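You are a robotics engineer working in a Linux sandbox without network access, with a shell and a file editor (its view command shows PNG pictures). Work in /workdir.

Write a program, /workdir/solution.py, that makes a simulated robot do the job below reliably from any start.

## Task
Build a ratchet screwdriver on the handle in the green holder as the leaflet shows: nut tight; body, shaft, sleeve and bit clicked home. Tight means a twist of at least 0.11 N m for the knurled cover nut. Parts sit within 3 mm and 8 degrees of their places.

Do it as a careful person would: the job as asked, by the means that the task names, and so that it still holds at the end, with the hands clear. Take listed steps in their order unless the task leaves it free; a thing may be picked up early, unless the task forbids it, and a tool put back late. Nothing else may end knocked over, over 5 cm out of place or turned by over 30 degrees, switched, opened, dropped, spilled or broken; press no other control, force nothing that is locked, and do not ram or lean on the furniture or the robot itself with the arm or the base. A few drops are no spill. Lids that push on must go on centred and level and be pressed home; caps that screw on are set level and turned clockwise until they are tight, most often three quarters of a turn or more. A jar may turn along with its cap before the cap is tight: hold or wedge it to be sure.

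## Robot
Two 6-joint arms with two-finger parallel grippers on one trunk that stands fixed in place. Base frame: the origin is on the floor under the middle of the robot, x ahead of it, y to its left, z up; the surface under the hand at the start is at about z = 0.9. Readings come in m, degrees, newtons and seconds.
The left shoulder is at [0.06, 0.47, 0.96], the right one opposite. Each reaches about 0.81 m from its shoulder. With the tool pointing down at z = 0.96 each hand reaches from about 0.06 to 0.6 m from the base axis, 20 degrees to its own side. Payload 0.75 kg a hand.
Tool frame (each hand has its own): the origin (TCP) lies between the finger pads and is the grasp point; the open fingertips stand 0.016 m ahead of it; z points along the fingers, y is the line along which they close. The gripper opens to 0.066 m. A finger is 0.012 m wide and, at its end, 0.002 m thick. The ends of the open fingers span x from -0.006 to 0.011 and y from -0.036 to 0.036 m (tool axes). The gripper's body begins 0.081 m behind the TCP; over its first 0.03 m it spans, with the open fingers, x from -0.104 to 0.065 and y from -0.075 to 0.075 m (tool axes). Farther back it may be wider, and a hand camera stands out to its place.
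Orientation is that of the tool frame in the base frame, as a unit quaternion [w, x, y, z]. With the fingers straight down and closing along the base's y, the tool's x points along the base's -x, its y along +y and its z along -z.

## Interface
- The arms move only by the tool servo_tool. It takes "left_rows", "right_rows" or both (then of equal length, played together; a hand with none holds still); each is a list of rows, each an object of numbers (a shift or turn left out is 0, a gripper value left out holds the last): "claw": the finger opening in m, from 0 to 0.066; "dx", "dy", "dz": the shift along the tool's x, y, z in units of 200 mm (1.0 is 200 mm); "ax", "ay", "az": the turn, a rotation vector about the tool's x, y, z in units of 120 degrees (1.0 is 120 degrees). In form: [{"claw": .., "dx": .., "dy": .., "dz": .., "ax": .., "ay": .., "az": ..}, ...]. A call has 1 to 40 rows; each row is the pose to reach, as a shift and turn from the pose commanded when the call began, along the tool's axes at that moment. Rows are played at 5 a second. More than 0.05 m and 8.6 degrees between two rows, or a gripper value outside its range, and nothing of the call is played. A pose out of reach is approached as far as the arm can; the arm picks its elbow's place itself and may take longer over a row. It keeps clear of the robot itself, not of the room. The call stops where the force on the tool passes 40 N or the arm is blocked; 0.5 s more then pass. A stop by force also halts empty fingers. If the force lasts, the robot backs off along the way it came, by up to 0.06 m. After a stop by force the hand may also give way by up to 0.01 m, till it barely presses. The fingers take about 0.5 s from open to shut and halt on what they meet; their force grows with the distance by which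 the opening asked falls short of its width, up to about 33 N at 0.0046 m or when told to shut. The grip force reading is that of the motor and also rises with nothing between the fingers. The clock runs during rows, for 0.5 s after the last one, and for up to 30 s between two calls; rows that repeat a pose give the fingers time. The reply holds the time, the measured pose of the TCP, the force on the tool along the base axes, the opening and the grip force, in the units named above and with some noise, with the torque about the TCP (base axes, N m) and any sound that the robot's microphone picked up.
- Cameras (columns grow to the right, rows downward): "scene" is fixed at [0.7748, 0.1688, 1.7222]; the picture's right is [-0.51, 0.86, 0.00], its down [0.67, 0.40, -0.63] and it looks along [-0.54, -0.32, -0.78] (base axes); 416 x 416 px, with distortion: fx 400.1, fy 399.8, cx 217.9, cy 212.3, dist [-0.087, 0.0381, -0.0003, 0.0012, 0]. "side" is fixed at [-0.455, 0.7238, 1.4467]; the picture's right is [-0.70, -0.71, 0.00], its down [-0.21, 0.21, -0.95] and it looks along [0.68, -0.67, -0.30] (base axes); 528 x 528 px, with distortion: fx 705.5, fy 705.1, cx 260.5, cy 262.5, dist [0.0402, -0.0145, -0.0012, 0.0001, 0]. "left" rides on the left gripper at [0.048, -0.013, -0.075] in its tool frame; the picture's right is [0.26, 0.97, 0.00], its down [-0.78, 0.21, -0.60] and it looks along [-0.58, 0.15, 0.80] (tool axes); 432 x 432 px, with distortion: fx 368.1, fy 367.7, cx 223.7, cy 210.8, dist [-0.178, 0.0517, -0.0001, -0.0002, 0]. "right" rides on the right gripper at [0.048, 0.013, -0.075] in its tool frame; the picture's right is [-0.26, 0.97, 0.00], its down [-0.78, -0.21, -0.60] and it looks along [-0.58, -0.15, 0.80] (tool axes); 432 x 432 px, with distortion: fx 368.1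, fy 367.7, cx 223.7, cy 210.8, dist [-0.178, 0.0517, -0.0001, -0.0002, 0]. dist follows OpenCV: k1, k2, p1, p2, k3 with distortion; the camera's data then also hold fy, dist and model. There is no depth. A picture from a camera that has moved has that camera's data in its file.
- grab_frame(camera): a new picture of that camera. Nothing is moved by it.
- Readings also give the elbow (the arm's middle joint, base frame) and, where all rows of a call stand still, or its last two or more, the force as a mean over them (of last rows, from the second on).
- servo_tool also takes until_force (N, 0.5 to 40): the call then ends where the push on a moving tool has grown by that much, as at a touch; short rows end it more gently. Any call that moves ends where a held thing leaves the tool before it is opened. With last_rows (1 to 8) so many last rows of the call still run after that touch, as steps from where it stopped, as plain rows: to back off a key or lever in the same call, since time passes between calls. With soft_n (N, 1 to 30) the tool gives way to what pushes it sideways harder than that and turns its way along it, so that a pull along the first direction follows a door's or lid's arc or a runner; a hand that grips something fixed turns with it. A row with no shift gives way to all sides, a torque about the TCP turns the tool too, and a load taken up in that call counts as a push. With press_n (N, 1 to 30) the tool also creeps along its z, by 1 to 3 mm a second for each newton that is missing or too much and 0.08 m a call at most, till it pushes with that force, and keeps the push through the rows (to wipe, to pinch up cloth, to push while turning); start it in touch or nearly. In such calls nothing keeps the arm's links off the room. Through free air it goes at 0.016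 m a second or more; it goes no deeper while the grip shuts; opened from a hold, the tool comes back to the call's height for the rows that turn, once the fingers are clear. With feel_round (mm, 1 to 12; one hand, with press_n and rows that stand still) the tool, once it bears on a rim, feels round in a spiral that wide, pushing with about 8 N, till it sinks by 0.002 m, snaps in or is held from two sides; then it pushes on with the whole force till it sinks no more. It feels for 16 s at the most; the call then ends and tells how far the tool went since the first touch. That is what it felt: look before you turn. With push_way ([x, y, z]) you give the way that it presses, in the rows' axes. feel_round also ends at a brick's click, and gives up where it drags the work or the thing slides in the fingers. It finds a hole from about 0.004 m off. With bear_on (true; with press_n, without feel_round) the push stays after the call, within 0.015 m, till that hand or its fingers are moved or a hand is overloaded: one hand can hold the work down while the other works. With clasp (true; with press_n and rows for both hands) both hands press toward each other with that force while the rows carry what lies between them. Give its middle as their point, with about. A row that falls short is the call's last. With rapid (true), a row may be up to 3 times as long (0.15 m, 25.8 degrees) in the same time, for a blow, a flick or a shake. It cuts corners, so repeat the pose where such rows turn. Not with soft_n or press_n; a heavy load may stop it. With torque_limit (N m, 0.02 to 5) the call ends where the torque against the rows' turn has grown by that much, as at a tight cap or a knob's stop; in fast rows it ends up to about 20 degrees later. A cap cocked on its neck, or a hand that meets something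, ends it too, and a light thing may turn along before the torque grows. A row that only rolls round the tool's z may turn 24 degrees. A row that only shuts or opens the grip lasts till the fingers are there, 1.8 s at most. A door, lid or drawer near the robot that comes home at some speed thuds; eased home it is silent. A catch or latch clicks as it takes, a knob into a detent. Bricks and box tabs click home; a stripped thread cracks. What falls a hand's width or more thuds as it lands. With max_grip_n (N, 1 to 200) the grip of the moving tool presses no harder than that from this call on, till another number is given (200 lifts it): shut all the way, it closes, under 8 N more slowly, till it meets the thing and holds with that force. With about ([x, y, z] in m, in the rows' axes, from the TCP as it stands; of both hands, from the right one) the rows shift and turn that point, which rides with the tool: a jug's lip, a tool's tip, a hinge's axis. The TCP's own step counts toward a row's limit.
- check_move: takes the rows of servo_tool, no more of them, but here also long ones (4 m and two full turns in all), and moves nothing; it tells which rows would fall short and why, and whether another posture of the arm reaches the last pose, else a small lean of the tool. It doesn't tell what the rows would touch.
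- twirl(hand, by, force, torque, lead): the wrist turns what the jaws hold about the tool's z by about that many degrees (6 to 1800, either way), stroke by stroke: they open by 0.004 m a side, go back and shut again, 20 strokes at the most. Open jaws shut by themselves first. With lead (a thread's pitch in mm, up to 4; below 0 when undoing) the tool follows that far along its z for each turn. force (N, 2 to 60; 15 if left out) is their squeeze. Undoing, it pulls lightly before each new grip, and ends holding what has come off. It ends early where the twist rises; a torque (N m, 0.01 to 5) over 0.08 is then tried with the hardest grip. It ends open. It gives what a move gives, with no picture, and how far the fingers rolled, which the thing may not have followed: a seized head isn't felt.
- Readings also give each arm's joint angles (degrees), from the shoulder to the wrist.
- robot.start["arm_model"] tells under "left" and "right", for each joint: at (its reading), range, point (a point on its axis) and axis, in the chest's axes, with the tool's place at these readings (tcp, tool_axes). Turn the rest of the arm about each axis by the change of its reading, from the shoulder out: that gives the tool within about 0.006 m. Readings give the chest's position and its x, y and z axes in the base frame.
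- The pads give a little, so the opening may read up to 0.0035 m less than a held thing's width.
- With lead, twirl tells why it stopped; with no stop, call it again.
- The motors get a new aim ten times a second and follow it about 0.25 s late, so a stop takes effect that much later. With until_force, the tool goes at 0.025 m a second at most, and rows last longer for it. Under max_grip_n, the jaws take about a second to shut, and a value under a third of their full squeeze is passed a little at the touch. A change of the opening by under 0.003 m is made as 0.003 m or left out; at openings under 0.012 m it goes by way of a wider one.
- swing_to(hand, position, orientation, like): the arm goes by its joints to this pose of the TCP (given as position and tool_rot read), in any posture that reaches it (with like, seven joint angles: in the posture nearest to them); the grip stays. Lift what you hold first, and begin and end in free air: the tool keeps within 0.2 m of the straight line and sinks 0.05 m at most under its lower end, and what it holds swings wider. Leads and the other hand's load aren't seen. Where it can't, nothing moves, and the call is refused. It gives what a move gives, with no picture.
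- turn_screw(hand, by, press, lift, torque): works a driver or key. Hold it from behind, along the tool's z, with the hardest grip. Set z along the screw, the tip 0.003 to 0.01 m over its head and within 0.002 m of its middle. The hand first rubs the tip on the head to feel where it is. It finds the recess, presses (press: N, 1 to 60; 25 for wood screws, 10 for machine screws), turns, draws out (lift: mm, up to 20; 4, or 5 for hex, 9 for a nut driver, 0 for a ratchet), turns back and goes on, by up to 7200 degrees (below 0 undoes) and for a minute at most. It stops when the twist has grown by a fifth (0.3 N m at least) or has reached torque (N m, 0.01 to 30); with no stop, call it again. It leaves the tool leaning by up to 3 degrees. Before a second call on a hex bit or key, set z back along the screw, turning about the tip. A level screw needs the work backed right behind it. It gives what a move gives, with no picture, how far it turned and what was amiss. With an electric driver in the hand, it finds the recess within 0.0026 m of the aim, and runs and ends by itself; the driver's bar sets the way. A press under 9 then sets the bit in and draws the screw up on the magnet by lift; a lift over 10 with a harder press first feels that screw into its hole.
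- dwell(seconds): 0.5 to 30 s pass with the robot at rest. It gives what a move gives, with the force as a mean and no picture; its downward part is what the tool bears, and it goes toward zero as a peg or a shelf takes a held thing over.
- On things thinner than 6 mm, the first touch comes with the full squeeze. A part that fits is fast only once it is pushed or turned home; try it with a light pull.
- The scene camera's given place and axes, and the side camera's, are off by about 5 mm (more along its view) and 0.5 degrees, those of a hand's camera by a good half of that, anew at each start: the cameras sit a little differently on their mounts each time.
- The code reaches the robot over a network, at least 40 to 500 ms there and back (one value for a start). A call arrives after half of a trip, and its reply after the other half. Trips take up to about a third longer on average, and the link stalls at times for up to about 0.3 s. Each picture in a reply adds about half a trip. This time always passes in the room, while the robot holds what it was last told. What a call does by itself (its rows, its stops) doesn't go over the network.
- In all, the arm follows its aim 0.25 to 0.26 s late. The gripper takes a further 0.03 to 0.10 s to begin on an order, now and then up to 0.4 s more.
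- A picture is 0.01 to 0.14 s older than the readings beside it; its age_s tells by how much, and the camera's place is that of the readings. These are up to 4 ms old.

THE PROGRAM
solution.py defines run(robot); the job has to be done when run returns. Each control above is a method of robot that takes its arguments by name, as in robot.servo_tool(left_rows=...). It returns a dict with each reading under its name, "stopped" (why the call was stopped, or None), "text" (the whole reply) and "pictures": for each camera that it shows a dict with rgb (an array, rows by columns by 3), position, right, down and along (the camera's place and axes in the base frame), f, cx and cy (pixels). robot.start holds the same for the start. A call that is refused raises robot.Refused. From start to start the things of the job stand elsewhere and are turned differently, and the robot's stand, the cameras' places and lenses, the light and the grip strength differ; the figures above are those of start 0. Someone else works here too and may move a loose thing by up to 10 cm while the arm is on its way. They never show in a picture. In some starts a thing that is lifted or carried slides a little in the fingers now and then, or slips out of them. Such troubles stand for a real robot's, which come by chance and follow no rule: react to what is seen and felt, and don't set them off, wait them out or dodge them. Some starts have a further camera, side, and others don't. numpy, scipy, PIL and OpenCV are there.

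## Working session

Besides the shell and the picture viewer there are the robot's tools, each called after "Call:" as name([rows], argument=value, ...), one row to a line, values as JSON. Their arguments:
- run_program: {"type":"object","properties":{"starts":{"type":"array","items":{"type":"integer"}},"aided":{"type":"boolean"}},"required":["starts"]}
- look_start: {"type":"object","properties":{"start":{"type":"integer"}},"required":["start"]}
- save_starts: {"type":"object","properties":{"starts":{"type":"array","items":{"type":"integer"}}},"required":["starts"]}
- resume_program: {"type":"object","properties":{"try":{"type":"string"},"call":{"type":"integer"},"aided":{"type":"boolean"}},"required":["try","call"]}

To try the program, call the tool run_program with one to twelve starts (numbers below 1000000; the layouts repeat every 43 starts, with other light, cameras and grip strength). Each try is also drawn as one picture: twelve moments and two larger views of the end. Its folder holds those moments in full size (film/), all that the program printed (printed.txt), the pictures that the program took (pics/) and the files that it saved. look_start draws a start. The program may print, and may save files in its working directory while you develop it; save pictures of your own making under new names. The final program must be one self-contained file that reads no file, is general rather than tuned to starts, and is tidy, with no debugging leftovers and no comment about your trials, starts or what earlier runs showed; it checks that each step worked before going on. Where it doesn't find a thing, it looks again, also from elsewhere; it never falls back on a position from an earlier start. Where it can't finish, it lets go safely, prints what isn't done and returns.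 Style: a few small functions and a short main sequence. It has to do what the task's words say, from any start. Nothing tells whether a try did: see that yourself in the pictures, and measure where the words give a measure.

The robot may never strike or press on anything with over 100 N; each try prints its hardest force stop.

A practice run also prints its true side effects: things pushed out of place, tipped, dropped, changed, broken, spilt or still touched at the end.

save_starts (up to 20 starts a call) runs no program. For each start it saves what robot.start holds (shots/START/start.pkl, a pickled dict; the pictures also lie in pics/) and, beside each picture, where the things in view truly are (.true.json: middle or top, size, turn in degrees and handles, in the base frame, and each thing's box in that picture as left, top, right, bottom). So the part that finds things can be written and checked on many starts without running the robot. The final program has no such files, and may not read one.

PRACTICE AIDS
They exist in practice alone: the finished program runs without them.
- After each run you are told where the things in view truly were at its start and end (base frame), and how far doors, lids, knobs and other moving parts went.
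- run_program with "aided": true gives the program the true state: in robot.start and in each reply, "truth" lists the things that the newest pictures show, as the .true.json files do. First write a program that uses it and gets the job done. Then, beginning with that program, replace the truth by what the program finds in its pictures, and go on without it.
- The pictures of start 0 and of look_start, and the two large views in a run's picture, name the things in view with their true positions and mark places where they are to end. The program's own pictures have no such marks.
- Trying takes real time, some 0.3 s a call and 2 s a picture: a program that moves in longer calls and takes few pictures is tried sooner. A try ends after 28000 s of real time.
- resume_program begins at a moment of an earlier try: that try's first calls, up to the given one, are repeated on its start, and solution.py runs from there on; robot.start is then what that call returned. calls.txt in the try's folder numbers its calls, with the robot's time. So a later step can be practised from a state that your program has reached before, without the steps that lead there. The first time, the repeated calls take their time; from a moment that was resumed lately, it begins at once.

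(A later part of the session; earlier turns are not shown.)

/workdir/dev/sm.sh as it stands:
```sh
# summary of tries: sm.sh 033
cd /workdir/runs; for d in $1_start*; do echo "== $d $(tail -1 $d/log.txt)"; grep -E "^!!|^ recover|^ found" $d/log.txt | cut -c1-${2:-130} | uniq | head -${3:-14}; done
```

Call:
run_program(starts=[68,79,80,81,82,72,74,75,67,53,56,44], aided=true)

```text
start 68: the program ran to its end; ended at 1949 s after 884 calls; force stops 0; side effects: none; picture: runs/039_start68/film.png
truly, at the start (base frame, m): small bronze bush middle [0.462, 0.244, 0.931], turned -90.0 degrees; steel pawl middle [0.462, 0.199, 0.929], turned -90.0 degrees; steel pawl middle [0.463, 0.154, 0.929], turned -90.0 degrees; ratchet gear middle [0.523, 0.174, 0.932], turned -90.0 degrees; fluted selector collar middle [0.523, 0.076, 0.932], turned -90.0 degrees; rod magnet middle [0.463, 0.109, 0.928], turned -90.0 degrees; ratchet body middle [0.522, 0.234, 0.927], turned -90.0 degrees; knurled cover nut middle [0.524, 0.018, 0.934], turned -90.0 degrees; screwdriver shaft middle [0.523, 0.124, 0.95], turned -90.0 degrees; bit holder sleeve middle [0.463, 0.064, 0.94], turned -90.0 degrees; new cross-head bit middle [0.352, 0.103, 0.903], turned 88.0 degrees; short twelve millimetre socket middle [0.413, -0.589, 0.919], turned -96.0 degrees; deep nineteen millimetre socket middle [0.474, -0.531, 0.938], turned -99.0 degrees; beige parts board middle [0.493, 0.134, 0.912], turned -90.0 degrees; short nineteen millimetre socket middle [0.413, -0.65, 0.919], turned -94.0 degrees; short twenty-two millimetre socket middle [0.485, -0.588, 0.919], turned -98.0 degrees
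truly, at the end (base frame, m): small bronze bush middle [0.473, -0.12, 1.025], turned -127.0 degrees; steel pawl middle [0.473, -0.11, 1.033], turned 88.0 degrees; steel pawl middle [0.473, -0.13, 1.033], turned 84.0 degrees; ratchet gear middle [0.473, -0.12, 1.038], turned -91.0 degrees; fluted selector collar middle [0.473, -0.12, 1.026], turned -90.0 degrees; ratchet body middle [0.473, -0.12, 1.017], turned -92.0 degrees; knurled cover nut middle [0.473, -0.12, 1.042], turned -93.0 degrees; screwdriver shaft middle [0.473, -0.12, 1.078], turned -91.0 degrees; bit holder sleeve middle [0.473, -0.12, 1.118], turned -92.0 degrees; new cross-head bit middle [0.473, -0.12, 1.132], turned 91.0 degrees; deep nineteen millimetre socket middle [0.474, -0.531, 0.938], turned -99.0 degrees; short twelve millimetre socket middle [0.413, -0.589, 0.919], turned -96.0 degrees; short nineteen millimetre socket middle [0.413, -0.65, 0.919], turned -94.0 degrees; short twenty-two millimetre socket middle [0.485, -0.588, 0.919], turned -98.0 degrees; deep twenty-four millimetre socket middle [0.549, -0.531, 0.938], turned -79.0 degrees; short ten millimetre socket middle [0.483, -0.65, 0.919], turned -74.0 degrees
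stopped in row 6 (right hand): the held thing left the tool; the commanded pose is now the measured one

start 79: the program ran to its end; ended at 859 s after 244 calls; force stops 0; side effects: none; picture: runs/039_start79/film.png
truly, at the start (base frame, m): small bronze bush middle [0.355, 0.205, 0.931], turned -85.0 degrees; steel pawl middle [0.359, 0.161, 0.929], turned -85.0 degrees; steel pawl middle [0.363, 0.116, 0.929], turned -85.0 degrees; ratchet gear middle [0.421, 0.141, 0.932], turned -85.0 degrees; fluted selector collar middle [0.429, 0.043, 0.932], turned -85.0 degrees; rod magnet middle [0.367, 0.071, 0.928], turned -85.0 degrees; ratchet body middle [0.415, 0.201, 0.927], turned -85.0 degrees; knurled cover nut middle [0.434, -0.014, 0.934], turned -85.0 degrees; screwdriver shaft middle [0.425, 0.091, 0.95], turned -85.0 degrees; bit holder sleeve middle [0.371, 0.026, 0.94], turned -85.0 degrees; new cross-head bit middle [0.288, -0.014, 0.903], turned -172.0 degrees; deep nineteen millimetre socket middle [0.374, -0.581, 0.938], turned -99.0 degrees; short twelve millimetre socket middle [0.313, -0.639, 0.919], turned -96.0 degrees; deep twenty-four millimetre socket middle [0.449, -0.581, 0.938], turned -79.0 degrees; beige parts board middle [0.394, 0.098, 0.912], turned -85.0 degrees; short twenty-two millimetre socket middle [0.385, -0.638, 0.919], turned -98.0 degrees
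truly, at the end (base frame, m): small bronze bush middle [0.355, 0.205, 0.931], turned -85.0 degrees; steel pawl middle [0.359, 0.161, 0.929], turned -85.0 degrees; steel pawl middle [0.363, 0.116, 0.929], turned -85.0 degrees; ratchet gear middle [0.421, 0.141, 0.932], turned -85.0 degrees; fluted selector collar middle [0.429, 0.043, 0.932], turned -85.0 degrees; rod magnet middle [0.367, 0.071, 0.928], turned -85.0 degrees; ratchet body middle [0.415, 0.201, 0.927], turned -85.0 degrees; knurled cover nut middle [0.434, -0.014, 0.934], turned -85.0 degrees; screwdriver shaft middle [0.425, 0.091, 0.95], turned -85.0 degrees; bit holder sleeve middle [0.371, 0.026, 0.94], turned -85.0 degrees; new cross-head bit middle [0.288, -0.014, 0.903], turned -172.0 degrees; deep nineteen millimetre socket middle [0.374, -0.581, 0.938], turned -99.0 degrees; short twelve millimetre socket middle [0.313, -0.639, 0.919], turned -96.0 degrees; deep twenty-four millimetre socket middle [0.449, -0.581, 0.938], turned -79.0 degrees; short twenty-two millimetre socket middle [0.385, -0.638, 0.919], turned -98.0 degrees; deep seventeen millimetre socket middle [0.452, -0.639, 0.938], turned -78.0 degrees
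the parts board is not to be seen
the parts board is not to be seen
the parts board is not to be seen
the parts board is not to be seen
the parts board is not to be seen
the parts board is not to be seen
the parts board is not to be seen
the parts board is not to be seen
Not done: body, bush, pawl 1, pawl 2, gear, collar, nut, shaft, magnet, sleeve, bit

start 80: the program ran to its end; ended at 6858 s after 2174 calls; force stops 0; side effects: none; picture: runs/039_start80/film.png
truly, at the start (base frame, m): small bronze bush middle [0.421, 0.263, 0.931], turned -96.0 degrees; steel pawl middle [0.416, 0.218, 0.929], turned -96.0 degrees; steel pawl middle [0.412, 0.173, 0.929], turned -96.0 degrees; ratchet gear middle [0.474, 0.187, 0.932], turned -96.0 degrees; fluted selector collar middle [0.464, 0.09, 0.932], turned -96.0 degrees; rod magnet middle [0.408, 0.129, 0.928], turned -96.0 degrees; ratchet body middle [0.479, 0.247, 0.927], turned -96.0 degrees; knurled cover nut middle [0.459, 0.032, 0.934], turned -96.0 degrees; screwdriver shaft middle [0.469, 0.138, 0.95], turned -96.0 degrees; bit holder sleeve middle [0.403, 0.084, 0.94], turned -96.0 degrees; deep nineteen millimetre socket middle [0.474, -0.531, 0.938], turned -99.0 degrees; short twelve millimetre socket middle [0.413, -0.589, 0.919], turned -96.0 degrees; beige parts board middle [0.44, 0.151, 0.912], turned -96.0 degrees; short nineteen millimetre socket middle [0.413, -0.65, 0.919], turned -94.0 degrees; short twenty-two millimetre socket middle [0.485, -0.588, 0.919], turned -98.0 degrees; deep twenty-four millimetre socket middle [0.549, -0.531, 0.938], turned -79.0 degrees
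truly, at the end (base frame, m): small bronze bush middle [0.473, -0.12, 1.025], turned -124.0 degrees; steel pawl middle [0.473, -0.11, 1.033], turned 90.0 degrees; steel pawl middle [0.473, -0.13, 1.033], turned 90.0 degrees; ratchet gear middle [0.473, -0.12, 1.038], turned -96.0 degrees; fluted selector collar middle [0.473, -0.12, 1.026], turned -90.0 degrees; rod magnet middle [0.472, -0.12, 1.113], turned -126.0 degrees; ratchet body middle [0.473, -0.12, 1.017], turned -90.0 degrees; knurled cover nut middle [0.473, -0.12, 1.042], turned -91.0 degrees; screwdriver shaft middle [0.473, -0.12, 1.078], turned 143.0 degrees; bit holder sleeve middle [0.472, -0.12, 1.118], turned -93.0 degrees; deep nineteen millimetre socket middle [0.474, -0.531, 0.938], turned -99.0 degrees; short twelve millimetre socket middle [0.413, -0.589, 0.919], turned -96.0 degrees; short nineteen millimetre socket middle [0.413, -0.65, 0.919], turned -94.0 degrees; short twenty-two millimetre socket middle [0.485, -0.588, 0.919], turned -98.0 degrees; deep twenty-four millimetre socket middle [0.549, -0.531, 0.938], turned -79.0 degrees; short ten millimetre socket middle [0.483, -0.65, 0.919], turned -74.0 degrees
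the bit is not to be seen
the bit is not to be seen
the bit is not where it was
the bit is not to be seen
the arm is held back
the shaft is not where it was
stopped in row 6 (right hand): the held thing left the tool; the commanded pose is now the measured one
the bit is not where it was
the bit is not to be seen
the bit is not to be seen
the bit is not to be seen
the bit is not to be seen
the bit is not to be seen
the bit is not where it was
the bit is not where it was
Not done: bit

start 81: the program ran to its end; ended at 2218 s after 843 calls; force stops 0; side effects: none; picture: runs/039_start81/film.png
truly, at the start (base frame, m): small bronze bush middle [0.331, 0.176, 0.931], turned -86.0 degrees; steel pawl middle [0.334, 0.131, 0.929], turned -86.0 degrees; steel pawl middle [0.337, 0.086, 0.929], turned -86.0 degrees; ratchet gear middle [0.395, 0.11, 0.932], turned -86.0 degrees; fluted selector collar middle [0.402, 0.013, 0.932], turned -86.0 degrees; rod magnet middle [0.34, 0.041, 0.928], turned -86.0 degrees; ratchet body middle [0.391, 0.17, 0.927], turned -86.0 degrees; knurled cover nut middle [0.406, -0.045, 0.934], turned -86.0 degrees; screwdriver shaft middle [0.399, 0.06, 0.95], turned -86.0 degrees; bit holder sleeve middle [0.343, -0.004, 0.94], turned -86.0 degrees; new cross-head bit middle [0.306, -0.075, 0.903], turned -128.0 degrees; bare screwdriver handle middle [0.373, -0.17, 0.962], turned -90.0 degrees; beige parts board middle [0.368, 0.068, 0.912], turned -86.0 degrees; screwdriver leaflet middle [0.574, -0.2, 1.033], turned -89.0 degrees
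truly, at the end (base frame, m): small bronze bush middle [0.373, -0.17, 1.025], turned -129.0 degrees; steel pawl middle [0.374, -0.16, 1.033], turned 88.0 degrees; steel pawl middle [0.373, -0.18, 1.033], turned 88.0 degrees; ratchet gear middle [0.373, -0.17, 1.038], turned -154.0 degrees; fluted selector collar middle [0.373, -0.17, 1.026], turned -93.0 degrees; rod magnet middle [0.373, -0.17, 1.113], turned -93.0 degrees; ratchet body middle [0.373, -0.17, 1.017], turned -92.0 degrees; knurled cover nut middle [0.373, -0.17, 1.042], turned -90.0 degrees; screwdriver shaft middle [0.373, -0.17, 1.078], turned -94.0 degrees; bit holder sleeve middle [0.373, -0.17, 1.118], turned -91.0 degrees; new cross-head bit middle [0.373, -0.17, 1.132], turned 86.0 degrees; deep nineteen millimetre socket middle [0.374, -0.581, 0.938], turned -99.0 degrees; short twelve millimetre socket middle [0.313, -0.639, 0.919], turned -96.0 degrees; deep twenty-four millimetre socket middle [0.449, -0.581, 0.938], turned -79.0 degrees; short twenty-two millimetre socket middle [0.385, -0.638, 0.919], turned -98.0 degrees; deep seventeen millimetre socket middle [0.452, -0.639, 0.938], turned -78.0 degrees
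the bit is not to be seen

start 82: the program ran to its end; ended at 2198 s after 989 calls; force stops 0; side effects: none; picture: runs/039_start82/film.png
truly, at the start (base frame, m): small bronze bush middle [0.34, 0.276, 0.931], turned -90.0 degrees; steel pawl middle [0.34, 0.231, 0.929], turned -90.0 degrees; steel pawl middle [0.34, 0.186, 0.929], turned -90.0 degrees; ratchet gear middle [0.4, 0.206, 0.932], turned -90.0 degrees; fluted selector collar middle [0.399, 0.108, 0.932], turned -90.0 degrees; rod magnet middle [0.34, 0.141, 0.928], turned -90.0 degrees; ratchet body middle [0.4, 0.266, 0.927], turned -90.0 degrees; knurled cover nut middle [0.399, 0.05, 0.934], turned -90.0 degrees; screwdriver shaft middle [0.4, 0.156, 0.95], turned -90.0 degrees; bit holder sleeve middle [0.339, 0.096, 0.94], turned -90.0 degrees; new cross-head bit middle [0.464, 0.073, 0.903], turned -50.0 degrees; deep nineteen millimetre socket middle [0.374, -0.531, 0.938], turned -99.0 degrees; short twelve millimetre socket middle [0.313, -0.589, 0.919], turned -96.0 degrees; deep twenty-four millimetre socket middle [0.449, -0.531, 0.938], turned -79.0 degrees; short twenty-two millimetre socket middle [0.385, -0.588, 0.919], turned -98.0 degrees; beige parts board middle [0.37, 0.166, 0.912], turned -90.0 degrees
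truly, at the end (base frame, m): small bronze bush middle [0.373, -0.12, 1.025], turned -150.0 degrees; steel pawl middle [0.373, -0.11, 1.033], turned 90.0 degrees; steel pawl middle [0.373, -0.13, 1.033], turned 90.0 degrees; ratchet gear middle [0.373, -0.119, 1.038], turned -86.0 degrees; fluted selector collar middle [0.373, -0.12, 1.026], turned -88.0 degrees; rod magnet middle [0.373, -0.119, 1.113], turned 83.0 degrees; ratchet body middle [0.373, -0.12, 1.017], turned -90.0 degrees; knurled cover nut middle [0.373, -0.12, 1.042], turned -90.0 degrees; screwdriver shaft middle [0.373, -0.119, 1.078], turned -87.0 degrees; bit holder sleeve middle [0.373, -0.119, 1.118], turned -88.0 degrees; new cross-head bit middle [0.373, -0.119, 1.132], turned -26.0 degrees; deep nineteen millimetre socket middle [0.374, -0.531, 0.938], turned -99.0 degrees; short twelve millimetre socket middle [0.313, -0.589, 0.919], turned -96.0 degrees; deep twenty-four millimetre socket middle [0.449, -0.531, 0.938], turned -79.0 degrees; short twenty-two millimetre socket middle [0.385, -0.588, 0.919], turned -98.0 degrees; deep seventeen millimetre socket middle [0.452, -0.589, 0.938], turned -78.0 degrees
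the magnet is not where it was

start 72: the program ran to its end; ended at 1951 s after 908 calls; force stops 1, the hardest at 44 N; side effects: none; picture: runs/039_start72/film.png
truly, at the start (base frame, m): small bronze bush middle [0.366, 0.314, 0.931], turned -88.0 degrees; steel pawl middle [0.367, 0.269, 0.929], turned -88.0 degrees; steel pawl middle [0.369, 0.224, 0.929], turned -88.0 degrees; ratchet gear middle [0.428, 0.246, 0.932], turned -88.0 degrees; fluted selector collar middle [0.431, 0.148, 0.932], turned -88.0 degrees; rod magnet middle [0.37, 0.179, 0.928], turned -88.0 degrees; ratchet body middle [0.426, 0.306, 0.927], turned -88.0 degrees; knurled cover nut middle [0.433, 0.09, 0.934], turned -88.0 degrees; screwdriver shaft middle [0.43, 0.196, 0.95], turned -88.0 degrees; bit holder sleeve middle [0.372, 0.134, 0.94], turned -88.0 degrees; new cross-head bit middle [0.366, -0.014, 0.903], turned -99.0 degrees; deep nineteen millimetre socket middle [0.424, -0.481, 0.938], turned -99.0 degrees; short twelve millimetre socket middle [0.363, -0.539, 0.919], turned -96.0 degrees; short nineteen millimetre socket middle [0.363, -0.6, 0.919], turned -94.0 degrees; short twenty-two millimetre socket middle [0.435, -0.538, 0.919], turned -98.0 degrees; beige parts board middle [0.399, 0.205, 0.912], turned -88.0 degrees
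truly, at the end (base frame, m): small bronze bush middle [0.423, -0.07, 1.025], turned -146.0 degrees; steel pawl middle [0.423, -0.06, 1.033], turned 90.0 degrees; steel pawl middle [0.422, -0.08, 1.033], turned 91.0 degrees; ratchet gear middle [0.423, -0.07, 1.038], turned -87.0 degrees; fluted selector collar middle [0.423, -0.069, 1.026], turned -91.0 degrees; rod magnet middle [0.423, -0.07, 1.113], turned -116.0 degrees; ratchet body middle [0.423, -0.07, 1.017], turned -90.0 degrees; knurled cover nut middle [0.423, -0.07, 1.042], turned -91.0 degrees; screwdriver shaft middle [0.423, -0.07, 1.078], turned -88.0 degrees; bit holder sleeve middle [0.423, -0.07, 1.118], turned -92.0 degrees; new cross-head bit middle [0.423, -0.07, 1.132], turned 89.0 degrees; deep nineteen millimetre socket middle [0.424, -0.481, 0.938], turned -99.0 degrees; short twelve millimetre socket middle [0.363, -0.539, 0.919], turned -96.0 degrees; short nineteen millimetre socket middle [0.363, -0.6, 0.919], turned -94.0 degrees; short twenty-two millimetre socket middle [0.435, -0.538, 0.919], turned -98.0 degrees; deep twenty-four millimetre socket middle [0.499, -0.481, 0.938], turned -79.0 degrees
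the collar is not where it was
the shaft is not where it was
the shaft is not where it was
stopped in row 6 (left hand): the force on the tool passed its limit at 44 N (the readings are from after the stop); the commanded pose is now the measured one

start 74: the program ran to its end; ended at 1624 s after 770 calls; force stops 0; side effects: none; picture: runs/039_start74/film.png
truly, at the start (base frame, m): small bronze bush middle [0.349, 0.144, 0.931], turned -86.0 degrees; steel pawl middle [0.352, 0.099, 0.929], turned -86.0 degrees; steel pawl middle [0.356, 0.054, 0.929], turned -86.0 degrees; ratchet gear middle [0.414, 0.079, 0.932], turned -86.0 degrees; fluted selector collar middle [0.421, -0.019, 0.932], turned -86.0 degrees; rod magnet middle [0.359, 0.009, 0.928], turned -86.0 degrees; ratchet body middle [0.41, 0.139, 0.927], turned -86.0 degrees; knurled cover nut middle [0.426, -0.077, 0.934], turned -86.0 degrees; screwdriver shaft middle [0.418, 0.029, 0.95], turned -86.0 degrees; bit holder sleeve middle [0.363, -0.035, 0.94], turned -86.0 degrees; new cross-head bit middle [0.509, -0.104, 0.903], turned -157.0 degrees; bare screwdriver handle middle [0.423, -0.22, 0.962], turned -90.0 degrees; beige parts board middle [0.387, 0.037, 0.912], turned -86.0 degrees; screwdriver leaflet middle [0.64, -0.25, 1.033], turned -90.0 degrees
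truly, at the end (base frame, m): small bronze bush middle [0.423, -0.22, 1.025], turned -118.0 degrees; steel pawl middle [0.423, -0.21, 1.033], turned 90.0 degrees; steel pawl middle [0.423, -0.23, 1.033], turned -90.0 degrees; ratchet gear middle [0.423, -0.221, 1.038], turned -145.0 degrees; fluted selector collar middle [0.423, -0.22, 1.026], turned -91.0 degrees; rod magnet middle [0.423, -0.22, 1.113], turned -121.0 degrees; ratchet body middle [0.423, -0.22, 1.017], turned -90.0 degrees; knurled cover nut middle [0.423, -0.22, 1.042], turned -90.0 degrees; screwdriver shaft middle [0.423, -0.221, 1.078], turned -84.0 degrees; bit holder sleeve middle [0.423, -0.221, 1.118], turned -86.0 degrees; new cross-head bit middle [0.423, -0.221, 1.132], turned 160.0 degrees; deep nineteen millimetre socket middle [0.424, -0.631, 0.938], turned -99.0 degrees; bare screwdriver handle middle [0.423, -0.22, 0.962], turned -90.0 degrees; short twelve millimetre socket middle [0.363, -0.689, 0.919], turned -96.0 degrees; deep twenty-four millimetre socket middle [0.499, -0.631, 0.938], turned -79.0 degrees; short twenty-two millimetre socket middle [0.435, -0.688, 0.919], turned -98.0 degrees

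start 75: the program ran to its end; ended at 2320 s after 953 calls; force stops 0; side effects: none; picture: runs/039_start75/film.png
truly, at the start (base frame, m): small bronze bush middle [0.368, 0.236, 0.931], turned -94.0 degrees; steel pawl middle [0.366, 0.191, 0.929], turned -94.0 degrees; steel pawl middle [0.363, 0.146, 0.929], turned -94.0 degrees; ratchet gear middle [0.424, 0.162, 0.932], turned -94.0 degrees; fluted selector collar middle [0.418, 0.065, 0.932], turned -94.0 degrees; rod magnet middle [0.36, 0.101, 0.928], turned -94.0 degrees; ratchet body middle [0.428, 0.222, 0.927], turned -94.0 degrees; knurled cover nut middle [0.414, 0.007, 0.934], turned -94.0 degrees; screwdriver shaft middle [0.421, 0.112, 0.95], turned -94.0 degrees; bit holder sleeve middle [0.357, 0.056, 0.94], turned -94.0 degrees; deep nineteen millimetre socket middle [0.374, -0.581, 0.938], turned -99.0 degrees; beige parts board middle [0.392, 0.124, 0.912], turned -94.0 degrees; deep twenty-four millimetre socket middle [0.449, -0.581, 0.938], turned -79.0 degrees; short twelve millimetre socket middle [0.313, -0.639, 0.919], turned -96.0 degrees; short twenty-two millimetre socket middle [0.385, -0.638, 0.919], turned -98.0 degrees; deep seventeen millimetre socket middle [0.452, -0.639, 0.938], turned -78.0 degrees
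truly, at the end (base frame, m): small bronze bush middle [0.373, -0.17, 1.025], turned -148.0 degrees; steel pawl middle [0.373, -0.159, 1.033], turned 90.0 degrees; steel pawl middle [0.373, -0.18, 1.033], turned 90.0 degrees; ratchet gear middle [0.373, -0.17, 1.038], turned -142.0 degrees; fluted selector collar middle [0.373, -0.17, 1.026], turned -91.0 degrees; rod magnet middle [0.373, -0.17, 1.113], turned -122.0 degrees; ratchet body middle [0.373, -0.17, 1.017], turned -90.0 degrees; knurled cover nut middle [0.373, -0.17, 1.042], turned -106.0 degrees; screwdriver shaft middle [0.373, -0.17, 1.078], turned -82.0 degrees; bit holder sleeve middle [0.373, -0.17, 1.118], turned -87.0 degrees; new cross-head bit middle [0.373, -0.17, 1.132], turned 96.0 degrees; deep nineteen millimetre socket middle [0.374, -0.581, 0.938], turned -99.0 degrees; short twelve millimetre socket middle [0.313, -0.639, 0.919], turned -96.0 degrees; deep twenty-four millimetre socket middle [0.449, -0.581, 0.938], turned -79.0 degrees; short twenty-two millimetre socket middle [0.385, -0.638, 0.919], turned -98.0 degrees; deep seventeen millimetre socket middle [0.452, -0.639, 0.938], turned -78.0 degrees

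start 67: the program ran to its end; ended at 2199 s after 941 calls; force stops 0; side effects: none; picture: runs/039_start67/film.png
truly, at the start (base frame, m): small bronze bush middle [0.318, 0.282, 0.931], turned -88.0 degrees; steel pawl middle [0.319, 0.237, 0.929], turned -88.0 degrees; steel pawl middle [0.321, 0.192, 0.929], turned -88.0 degrees; ratchet gear middle [0.38, 0.214, 0.932], turned -88.0 degrees; fluted selector collar middle [0.383, 0.116, 0.932], turned -88.0 degrees; rod magnet middle [0.322, 0.147, 0.928], turned -88.0 degrees; ratchet body middle [0.378, 0.274, 0.927], turned -88.0 degrees; knurled cover nut middle [0.385, 0.058, 0.934], turned -88.0 degrees; screwdriver shaft middle [0.382, 0.164, 0.95], turned -88.0 degrees; bit holder sleeve middle [0.324, 0.102, 0.94], turned -88.0 degrees; new cross-head bit middle [0.478, 0.152, 0.903], turned 17.0 degrees; deep nineteen millimetre socket middle [0.374, -0.481, 0.938], turned -99.0 degrees; short twelve millimetre socket middle [0.313, -0.539, 0.919], turned -96.0 degrees; short twenty-two millimetre socket middle [0.385, -0.538, 0.919], turned -98.0 degrees; deep twenty-four millimetre socket middle [0.449, -0.481, 0.938], turned -79.0 degrees; short nineteen millimetre socket middle [0.313, -0.6, 0.919], turned -94.0 degrees
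truly, at the end (base frame, m): small bronze bush middle [0.373, -0.07, 1.025], turned -149.0 degrees; steel pawl middle [0.373, -0.06, 1.033], turned 90.0 degrees; steel pawl middle [0.373, -0.08, 1.033], turned 89.0 degrees; ratchet gear middle [0.373, -0.07, 1.038], turned -89.0 degrees; fluted selector collar middle [0.373, -0.07, 1.026], turned -89.0 degrees; rod magnet middle [0.373, -0.07, 1.113], turned -123.0 degrees; ratchet body middle [0.373, -0.07, 1.017], turned -90.0 degrees; knurled cover nut middle [0.373, -0.07, 1.042], turned -91.0 degrees; screwdriver shaft middle [0.373, -0.07, 1.078], turned -89.0 degrees; bit holder sleeve middle [0.373, -0.07, 1.118], turned -89.0 degrees; new cross-head bit middle [0.373, -0.07, 1.132], turned 34.0 degrees; deep nineteen millimetre socket middle [0.374, -0.481, 0.938], turned -99.0 degrees; short twelve millimetre socket middle [0.313, -0.539, 0.919], turned -96.0 degrees; short twenty-two millimetre socket middle [0.385, -0.538, 0.919], turned -98.0 degrees; short nineteen millimetre socket middle [0.313, -0.6, 0.919], turned -94.0 degrees; deep twenty-four millimetre socket middle [0.449, -0.481, 0.938], turned -79.0 degrees

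start 53: the program ran to its end; ended at 3464 s after 1275 calls; force stops 0; side effects: none; picture: runs/039_start53/film.png
truly, at the start (base frame, m): small bronze bush middle [0.378, 0.283, 0.931], turned -90.0 degrees; steel pawl middle [0.378, 0.238, 0.929], turned -90.0 degrees; steel pawl middle [0.378, 0.193, 0.929], turned -90.0 degrees; ratchet gear middle [0.438, 0.213, 0.932], turned -90.0 degrees; fluted selector collar middle [0.437, 0.115, 0.932], turned -90.0 degrees; rod magnet middle [0.377, 0.148, 0.928], turned -90.0 degrees; ratchet body middle [0.438, 0.273, 0.927], turned -90.0 degrees; knurled cover nut middle [0.437, 0.057, 0.934], turned -90.0 degrees; screwdriver shaft middle [0.438, 0.163, 0.95], turned -90.0 degrees; bit holder sleeve middle [0.377, 0.103, 0.94], turned -90.0 degrees; new cross-head bit middle [0.479, 0.138, 0.903], turned 179.0 degrees; deep nineteen millimetre socket middle [0.424, -0.531, 0.938], turned -99.0 degrees; short twelve millimetre socket middle [0.363, -0.589, 0.919], turned -96.0 degrees; short twenty-two millimetre socket middle [0.435, -0.588, 0.919], turned -98.0 degrees; short nineteen millimetre socket middle [0.363, -0.65, 0.919], turned -94.0 degrees; beige parts board middle [0.408, 0.173, 0.912], turned -90.0 degrees
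truly, at the end (base frame, m): small bronze bush middle [0.423, -0.12, 1.025], turned -113.0 degrees; steel pawl middle [0.423, -0.11, 1.033], turned 89.0 degrees; steel pawl middle [0.423, -0.13, 1.033], turned 89.0 degrees; ratchet gear middle [0.423, -0.12, 1.038], turned -92.0 degrees; fluted selector collar middle [0.423, -0.12, 1.026], turned -90.0 degrees; rod magnet middle [0.423, -0.12, 1.113], turned -126.0 degrees; ratchet body middle [0.423, -0.12, 1.017], turned -91.0 degrees; knurled cover nut middle [0.423, -0.12, 1.042], turned -92.0 degrees; screwdriver shaft middle [0.423, -0.12, 1.078], turned -92.0 degrees; bit holder sleeve middle [0.423, -0.119, 1.118], turned -95.0 degrees; new cross-head bit middle [0.423, -0.12, 1.132], turned -37.0 degrees; deep nineteen millimetre socket middle [0.424, -0.531, 0.938], turned -99.0 degrees; short twelve millimetre socket middle [0.363, -0.589, 0.919], turned -96.0 degrees; short twenty-two millimetre socket middle [0.435, -0.588, 0.919], turned -98.0 degrees; short nineteen millimetre socket middle [0.363, -0.65, 0.919], turned -94.0 degrees; deep twenty-four millimetre socket middle [0.499, -0.531, 0.938], turned -79.0 degrees
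the bit is not to be seen
the bit is not to be seen
stopped in row 10 (right hand): the held thing left the tool; the commanded pose is now the measured one
the body is not where it was
the body is not where it was

start 56: the program ran to its end; ended at 1954 s after 781 calls; force stops 0; side effects: none; picture: runs/039_start56/film.png
truly, at the start (base frame, m): small bronze bush middle [0.34, 0.223, 0.931], turned -86.0 degrees; steel pawl middle [0.343, 0.178, 0.929], turned -86.0 degrees; steel pawl middle [0.346, 0.133, 0.929], turned -86.0 degrees; ratchet gear middle [0.405, 0.157, 0.932], turned -86.0 degrees; fluted selector collar middle [0.412, 0.059, 0.932], turned -86.0 degrees; rod magnet middle [0.35, 0.088, 0.928], turned -86.0 degrees; ratchet body middle [0.4, 0.217, 0.927], turned -86.0 degrees; knurled cover nut middle [0.416, 0.002, 0.934], turned -86.0 degrees; screwdriver shaft middle [0.408, 0.107, 0.95], turned -86.0 degrees; bit holder sleeve middle [0.353, 0.043, 0.94], turned -86.0 degrees; new cross-head bit middle [0.273, 0.029, 0.903], turned 25.0 degrees; deep nineteen millimetre socket middle [0.374, -0.581, 0.938], turned -99.0 degrees; beige parts board middle [0.378, 0.115, 0.912], turned -86.0 degrees; short twelve millimetre socket middle [0.313, -0.639, 0.919], turned -96.0 degrees; deep twenty-four millimetre socket middle [0.449, -0.581, 0.938], turned -79.0 degrees; short twenty-two millimetre socket middle [0.385, -0.638, 0.919], turned -98.0 degrees
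truly, at the end (base frame, m): small bronze bush middle [0.373, -0.17, 1.025], turned -126.0 degrees; steel pawl middle [0.373, -0.16, 1.033], turned 92.0 degrees; steel pawl middle [0.373, -0.18, 1.033], turned 89.0 degrees; ratchet gear middle [0.373, -0.17, 1.038], turned -153.0 degrees; fluted selector collar middle [0.373, -0.17, 1.026], turned -93.0 degrees; rod magnet middle [0.373, -0.17, 1.113], turned -78.0 degrees; ratchet body middle [0.373, -0.17, 1.017], turned -91.0 degrees; knurled cover nut middle [0.373, -0.17, 1.042], turned -126.0 degrees; screwdriver shaft middle [0.373, -0.17, 1.078], turned -93.0 degrees; bit holder sleeve middle [0.373, -0.17, 1.118], turned -91.0 degrees; new cross-head bit middle [0.373, -0.17, 1.132], turned 87.0 degrees; deep nineteen millimetre socket middle [0.374, -0.581, 0.938], turned -99.0 degrees; short twelve millimetre socket middle [0.313, -0.639, 0.919], turned -96.0 degrees; deep twenty-four millimetre socket middle [0.449, -0.581, 0.938], turned -79.0 degrees; short twenty-two millimetre socket middle [0.385, -0.638, 0.919], turned -98.0 degrees; deep seventeen millimetre socket middle [0.452, -0.639, 0.938], turned -78.0 degrees

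start 44: the program ran to its end; ended at 2573 s after 1104 calls; force stops 0; side effects: none; picture: runs/039_start44/film.png
truly, at the start (base frame, m): small bronze bush middle [0.366, 0.147, 0.931], turned -74.0 degrees; steel pawl middle [0.379, 0.104, 0.929], turned -74.0 degrees; steel pawl middle [0.392, 0.061, 0.929], turned -74.0 degrees; ratchet gear middle [0.443, 0.097, 0.932], turned -74.0 degrees; fluted selector collar middle [0.471, 0.003, 0.932], turned -74.0 degrees; ratchet body middle [0.426, 0.154, 0.927], turned -74.0 degrees; knurled cover nut middle [0.488, -0.053, 0.934], turned -74.0 degrees; screwdriver shaft middle [0.458, 0.049, 0.95], turned -74.0 degrees; bit holder sleeve middle [0.417, -0.026, 0.94], turned -74.0 degrees; new cross-head bit middle [0.395, -0.152, 0.903], turned 97.0 degrees; bare screwdriver handle middle [0.423, -0.22, 0.962], turned -90.0 degrees; beige parts board middle [0.426, 0.05, 0.912], turned -74.0 degrees; screwdriver leaflet middle [0.64, -0.25, 1.033], turned -90.0 degrees
truly, at the end (base frame, m): small bronze bush middle [0.423, -0.22, 1.025], turned -148.0 degrees; steel pawl middle [0.423, -0.21, 1.033], turned 89.0 degrees; steel pawl middle [0.423, -0.23, 1.033], turned 88.0 degrees; ratchet gear middle [0.423, -0.22, 1.038], turned -85.0 degrees; fluted selector collar middle [0.423, -0.22, 1.026], turned -91.0 degrees; ratchet body middle [0.423, -0.22, 1.017], turned -91.0 degrees; knurled cover nut middle [0.423, -0.22, 1.042], turned -128.0 degrees; screwdriver shaft middle [0.423, -0.22, 1.078], turned -85.0 degrees; bit holder sleeve middle [0.423, -0.22, 1.118], turned -87.0 degrees; new cross-head bit middle [0.422, -0.22, 1.132], turned 33.0 degrees; deep nineteen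 millimetre socket middle [0.424, -0.631, 0.938], turned -99.0 degrees; bare screwdriver handle middle [0.423, -0.22, 0.962], turned -91.0 degrees; short twelve millimetre socket middle [0.363, -0.689, 0.919], turned -96.0 degrees; deep twenty-four millimetre socket middle [0.499, -0.631, 0.938], turned -79.0 degrees; short twenty-two millimetre socket middle [0.435, -0.688, 0.919], turned -98.0 degrees; short nineteen millimetre socket middle [0.363, -0.75, 0.919], turned -94.0 degrees
the pawl 2 is not where it was
the hands find no way to take the pawl 2 to its place
the hands find no way to take the pawl 2 to its place
```

```bash
cd /workdir; ls; ls src dev; wc -l src/*.py; sh dev/sm.sh 039 150 12 | head -120
```

```text
bak
dev
old
pics
runs
shots
solution.py
src
start0
v
dev:
bitv.py
bundle.py
cal_f.pkl
cal_f.py
cal_h.py
cal_p.pkl
cal_p.py
cam0.py
common.py
crop.py
dg.py
dg2.py
e1.py
e2.py
e3.py
ed.py
fd.py
fits.pkl
gr.py
gs.py
gs2.py
lay.pkl
lay.py
lead.py
lf.py
lib0.py
lib1.py
libx.py
mod0.py
mod1.py
mont.py
ms.py
pl.py
pl2.py
plot.py
prof.py
reach.py
rt.py
sh1.pkl
sh1.py
sh2.py
sh3.py
sm.sh
stiff.py
sv.py
t1.py
t2.py
t3.py
t4.py
t5.pkl
t5.py
t6.py
t7.py
t8.py
t9.py
tab.py
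vis.py
wo.py
yw.py

src:
a_geo.py
b_vis.py
c_mod.py
d_hand.py
e_bench.py
f_plan.py
g_look.py
h_work.py
mk.sh
res.sh
x_arg.py
x_dbg.py
x_drop.py
x_exp.py
x_res.py
  119 src/a_geo.py
  291 src/b_vis.py
   93 src/c_mod.py
  201 src/d_hand.py
  120 src/e_bench.py
  211 src/f_plan.py
  284 src/g_look.py
  296 src/h_work.py
    1 src/x_arg.py
  124 src/x_dbg.py
   17 src/x_drop.py
   30 src/x_exp.py
   11 src/x_res.py
 1798 total
== 039_start44 END calls 1104 real 2218
 found [ 0.382 -0.153  0.903] T [0.395, -0.152] y97 t90 z0.9
!! the pawl 2 is not where it was call 532
 recover [None, None] [10.7, 10.7]
 found [ 0.52  -0.255  0.902] T [0.421, -0.212] y90 t2 z1.02 | [0.508, -0.254] y150 t90 z0.9
!! the hands find no way to take the pawl 2 to its place call 546
 recover [None, None] [65.8, 66.1]
 found [ 0.52  -0.258  0.902] T [0.421, -0.212] y90 t2 z1.02 | [0.508, -0.254] y150 t90 z0.9
!! the hands find no way to take the pawl 2 to its place call 551
 recover [None, None] [65.8, 66.1]
 found [ 0.52  -0.257  0.902] T [0.421, -0.212] y90 t2 z1.02 | [0.508, -0.254] y150 t90 z0.9
== 039_start53 END calls 1275 real 2747
!! the bit is not to be seen call 113
 recover [None, None] [66.0, 66.0]
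!! the bit is not to be seen call 208
 recover [None, None] [66.0, 66.0]
 found [0.477 0.133 0.903] T [0.479, 0.138] y179 t90 z0.898
!! stopped in row 10 (right hand): the held thing left the tool; the commanded pose is now the measured one call 339
 recover ['body', None] [0.0, 36.4]
 found [ 0.349 -0.025  0.919] T [0.363, -0.05] y-141 t95 z0.891
!! the body is not where it was call 373
 recover [None, None] [45.9, 66.0]
 found [ 0.349 -0.026  0.919] T [0.363, -0.05] y-141 t95 z0.891
!! the body is not where it was call 395
== 039_start56 END calls 781 real 1728
 found [0.264 0.041 0.903] T [0.273, 0.029] y25 t90 z0.9
== 039_start67 END calls 941 real 1779
 found [0.47  0.165 0.903] T [0.478, 0.152] y17 t90 z0.9
== 039_start68 END calls 884 real 1867
 found [0.344 0.102 0.903] T [0.352, 0.103] y88 t90 z0.9
!! stopped in row 6 (right hand): the held thing left the tool; the commanded pose is now the measured one call 84
 recover ['body', None] [0.0, 36.6]
 found [0.387 0.026 0.9  ] T [0.382, 0.029] y-93 t0 z0.9
== 039_start72 END calls 908 real 1809
 found [ 0.374 -0.013  0.903] T [0.366, -0.014] y-99 t90 z0.9
!! the collar is not where it was call 343
 recover [None, None] [17.1, 52.8]
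 found [0.395 0.161 0.925] T [0.402, 0.157] y-88 t0 z0.925
!! the shaft is not where it was call 547
 recover [None, None] [49.8, 25.8]
 found [0.422 0.2   0.913] T [0.43, 0.196] y-88 t0 z0.913
!! the shaft is not where it was call 554
 recover [None, None] [49.8, 25.8]
 found [0.422 0.2   0.913] T [0.43, 0.196] y-88 t0 z0.913
!! stopped in row 6 (left hand): the force on the tool passed its limit at 44 N (the readings are from after the stop); the commanded pose is now the 
 recover [None, 'magnet'] [0.0, 4.5]
== 039_start74 END calls 770 real 1599
 found [ 0.506 -0.111  0.903] T [0.509, -0.104] y-157 t90 z0.9
== 039_start75 END calls 953 real 1861
 found [ 0.456 -0.031  0.903] T [0.451, -0.039] y-41 t90 z0.9
 found [0.38  0.    0.928] T [0.398, 0.003] y94 t90 z0.923
== 039_start79 END calls 244 real 1266
!! the parts board is not to be seen call 29
 recover [None, None] [66.0, 66.0]
!! the parts board is not to be seen call 59
 recover [None, None] [66.0, 66.0]
!! the parts board is not to be seen call 89
 recover [None, None] [66.0, 66.0]
!! the parts board is not to be seen call 119
 recover [None, None] [66.0, 66.0]
!! the parts board is not to be seen call 149
 recover [None, None] [66.0, 66.0]
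!! the parts board is not to be seen call 179
 recover [None, None] [66.0, 66.0]
== 039_start80 END calls 2174 real 4639
!! the bit is not to be seen call 100
 recover [None, None] [66.1, 66.1]
!! the bit is not to be seen call 183
 recover [None, None] [66.1, 66.1]
 found [0.495 0.033 0.928] T [0.507, 0.104] y-30 t90 z0.9
!! the bit is not where it was call 241
 recover [None, None] [16.0, 66.1]
!! the bit is not to be seen call 327
 recover [None, None] [65.8, 66.1]
!! the arm is held back call 331
 recover [None, None] [65.8, 66.1]
 found [0.495 0.032 0.928] T 
== 039_start81 END calls 843 real 1955
!! the bit is not to be seen call 92
 recover [None, None] [66.0, 66.0]
 found [ 0.316 -0.084  0.903] T [0.306, -0.075] y-128 t90 z0.9
== 039_start82 END calls 989 real 1990
 found [0.477 0.085 0.903] T [0.464, 0.073] y-50 t90 z0.9
!! the magnet is not where it was call 673
 recover [None, None] [11.5, 11.5]
 found [ 0.276 -0.134  0.903] T [0.28, -0.138] y83 t90 z0.9
```

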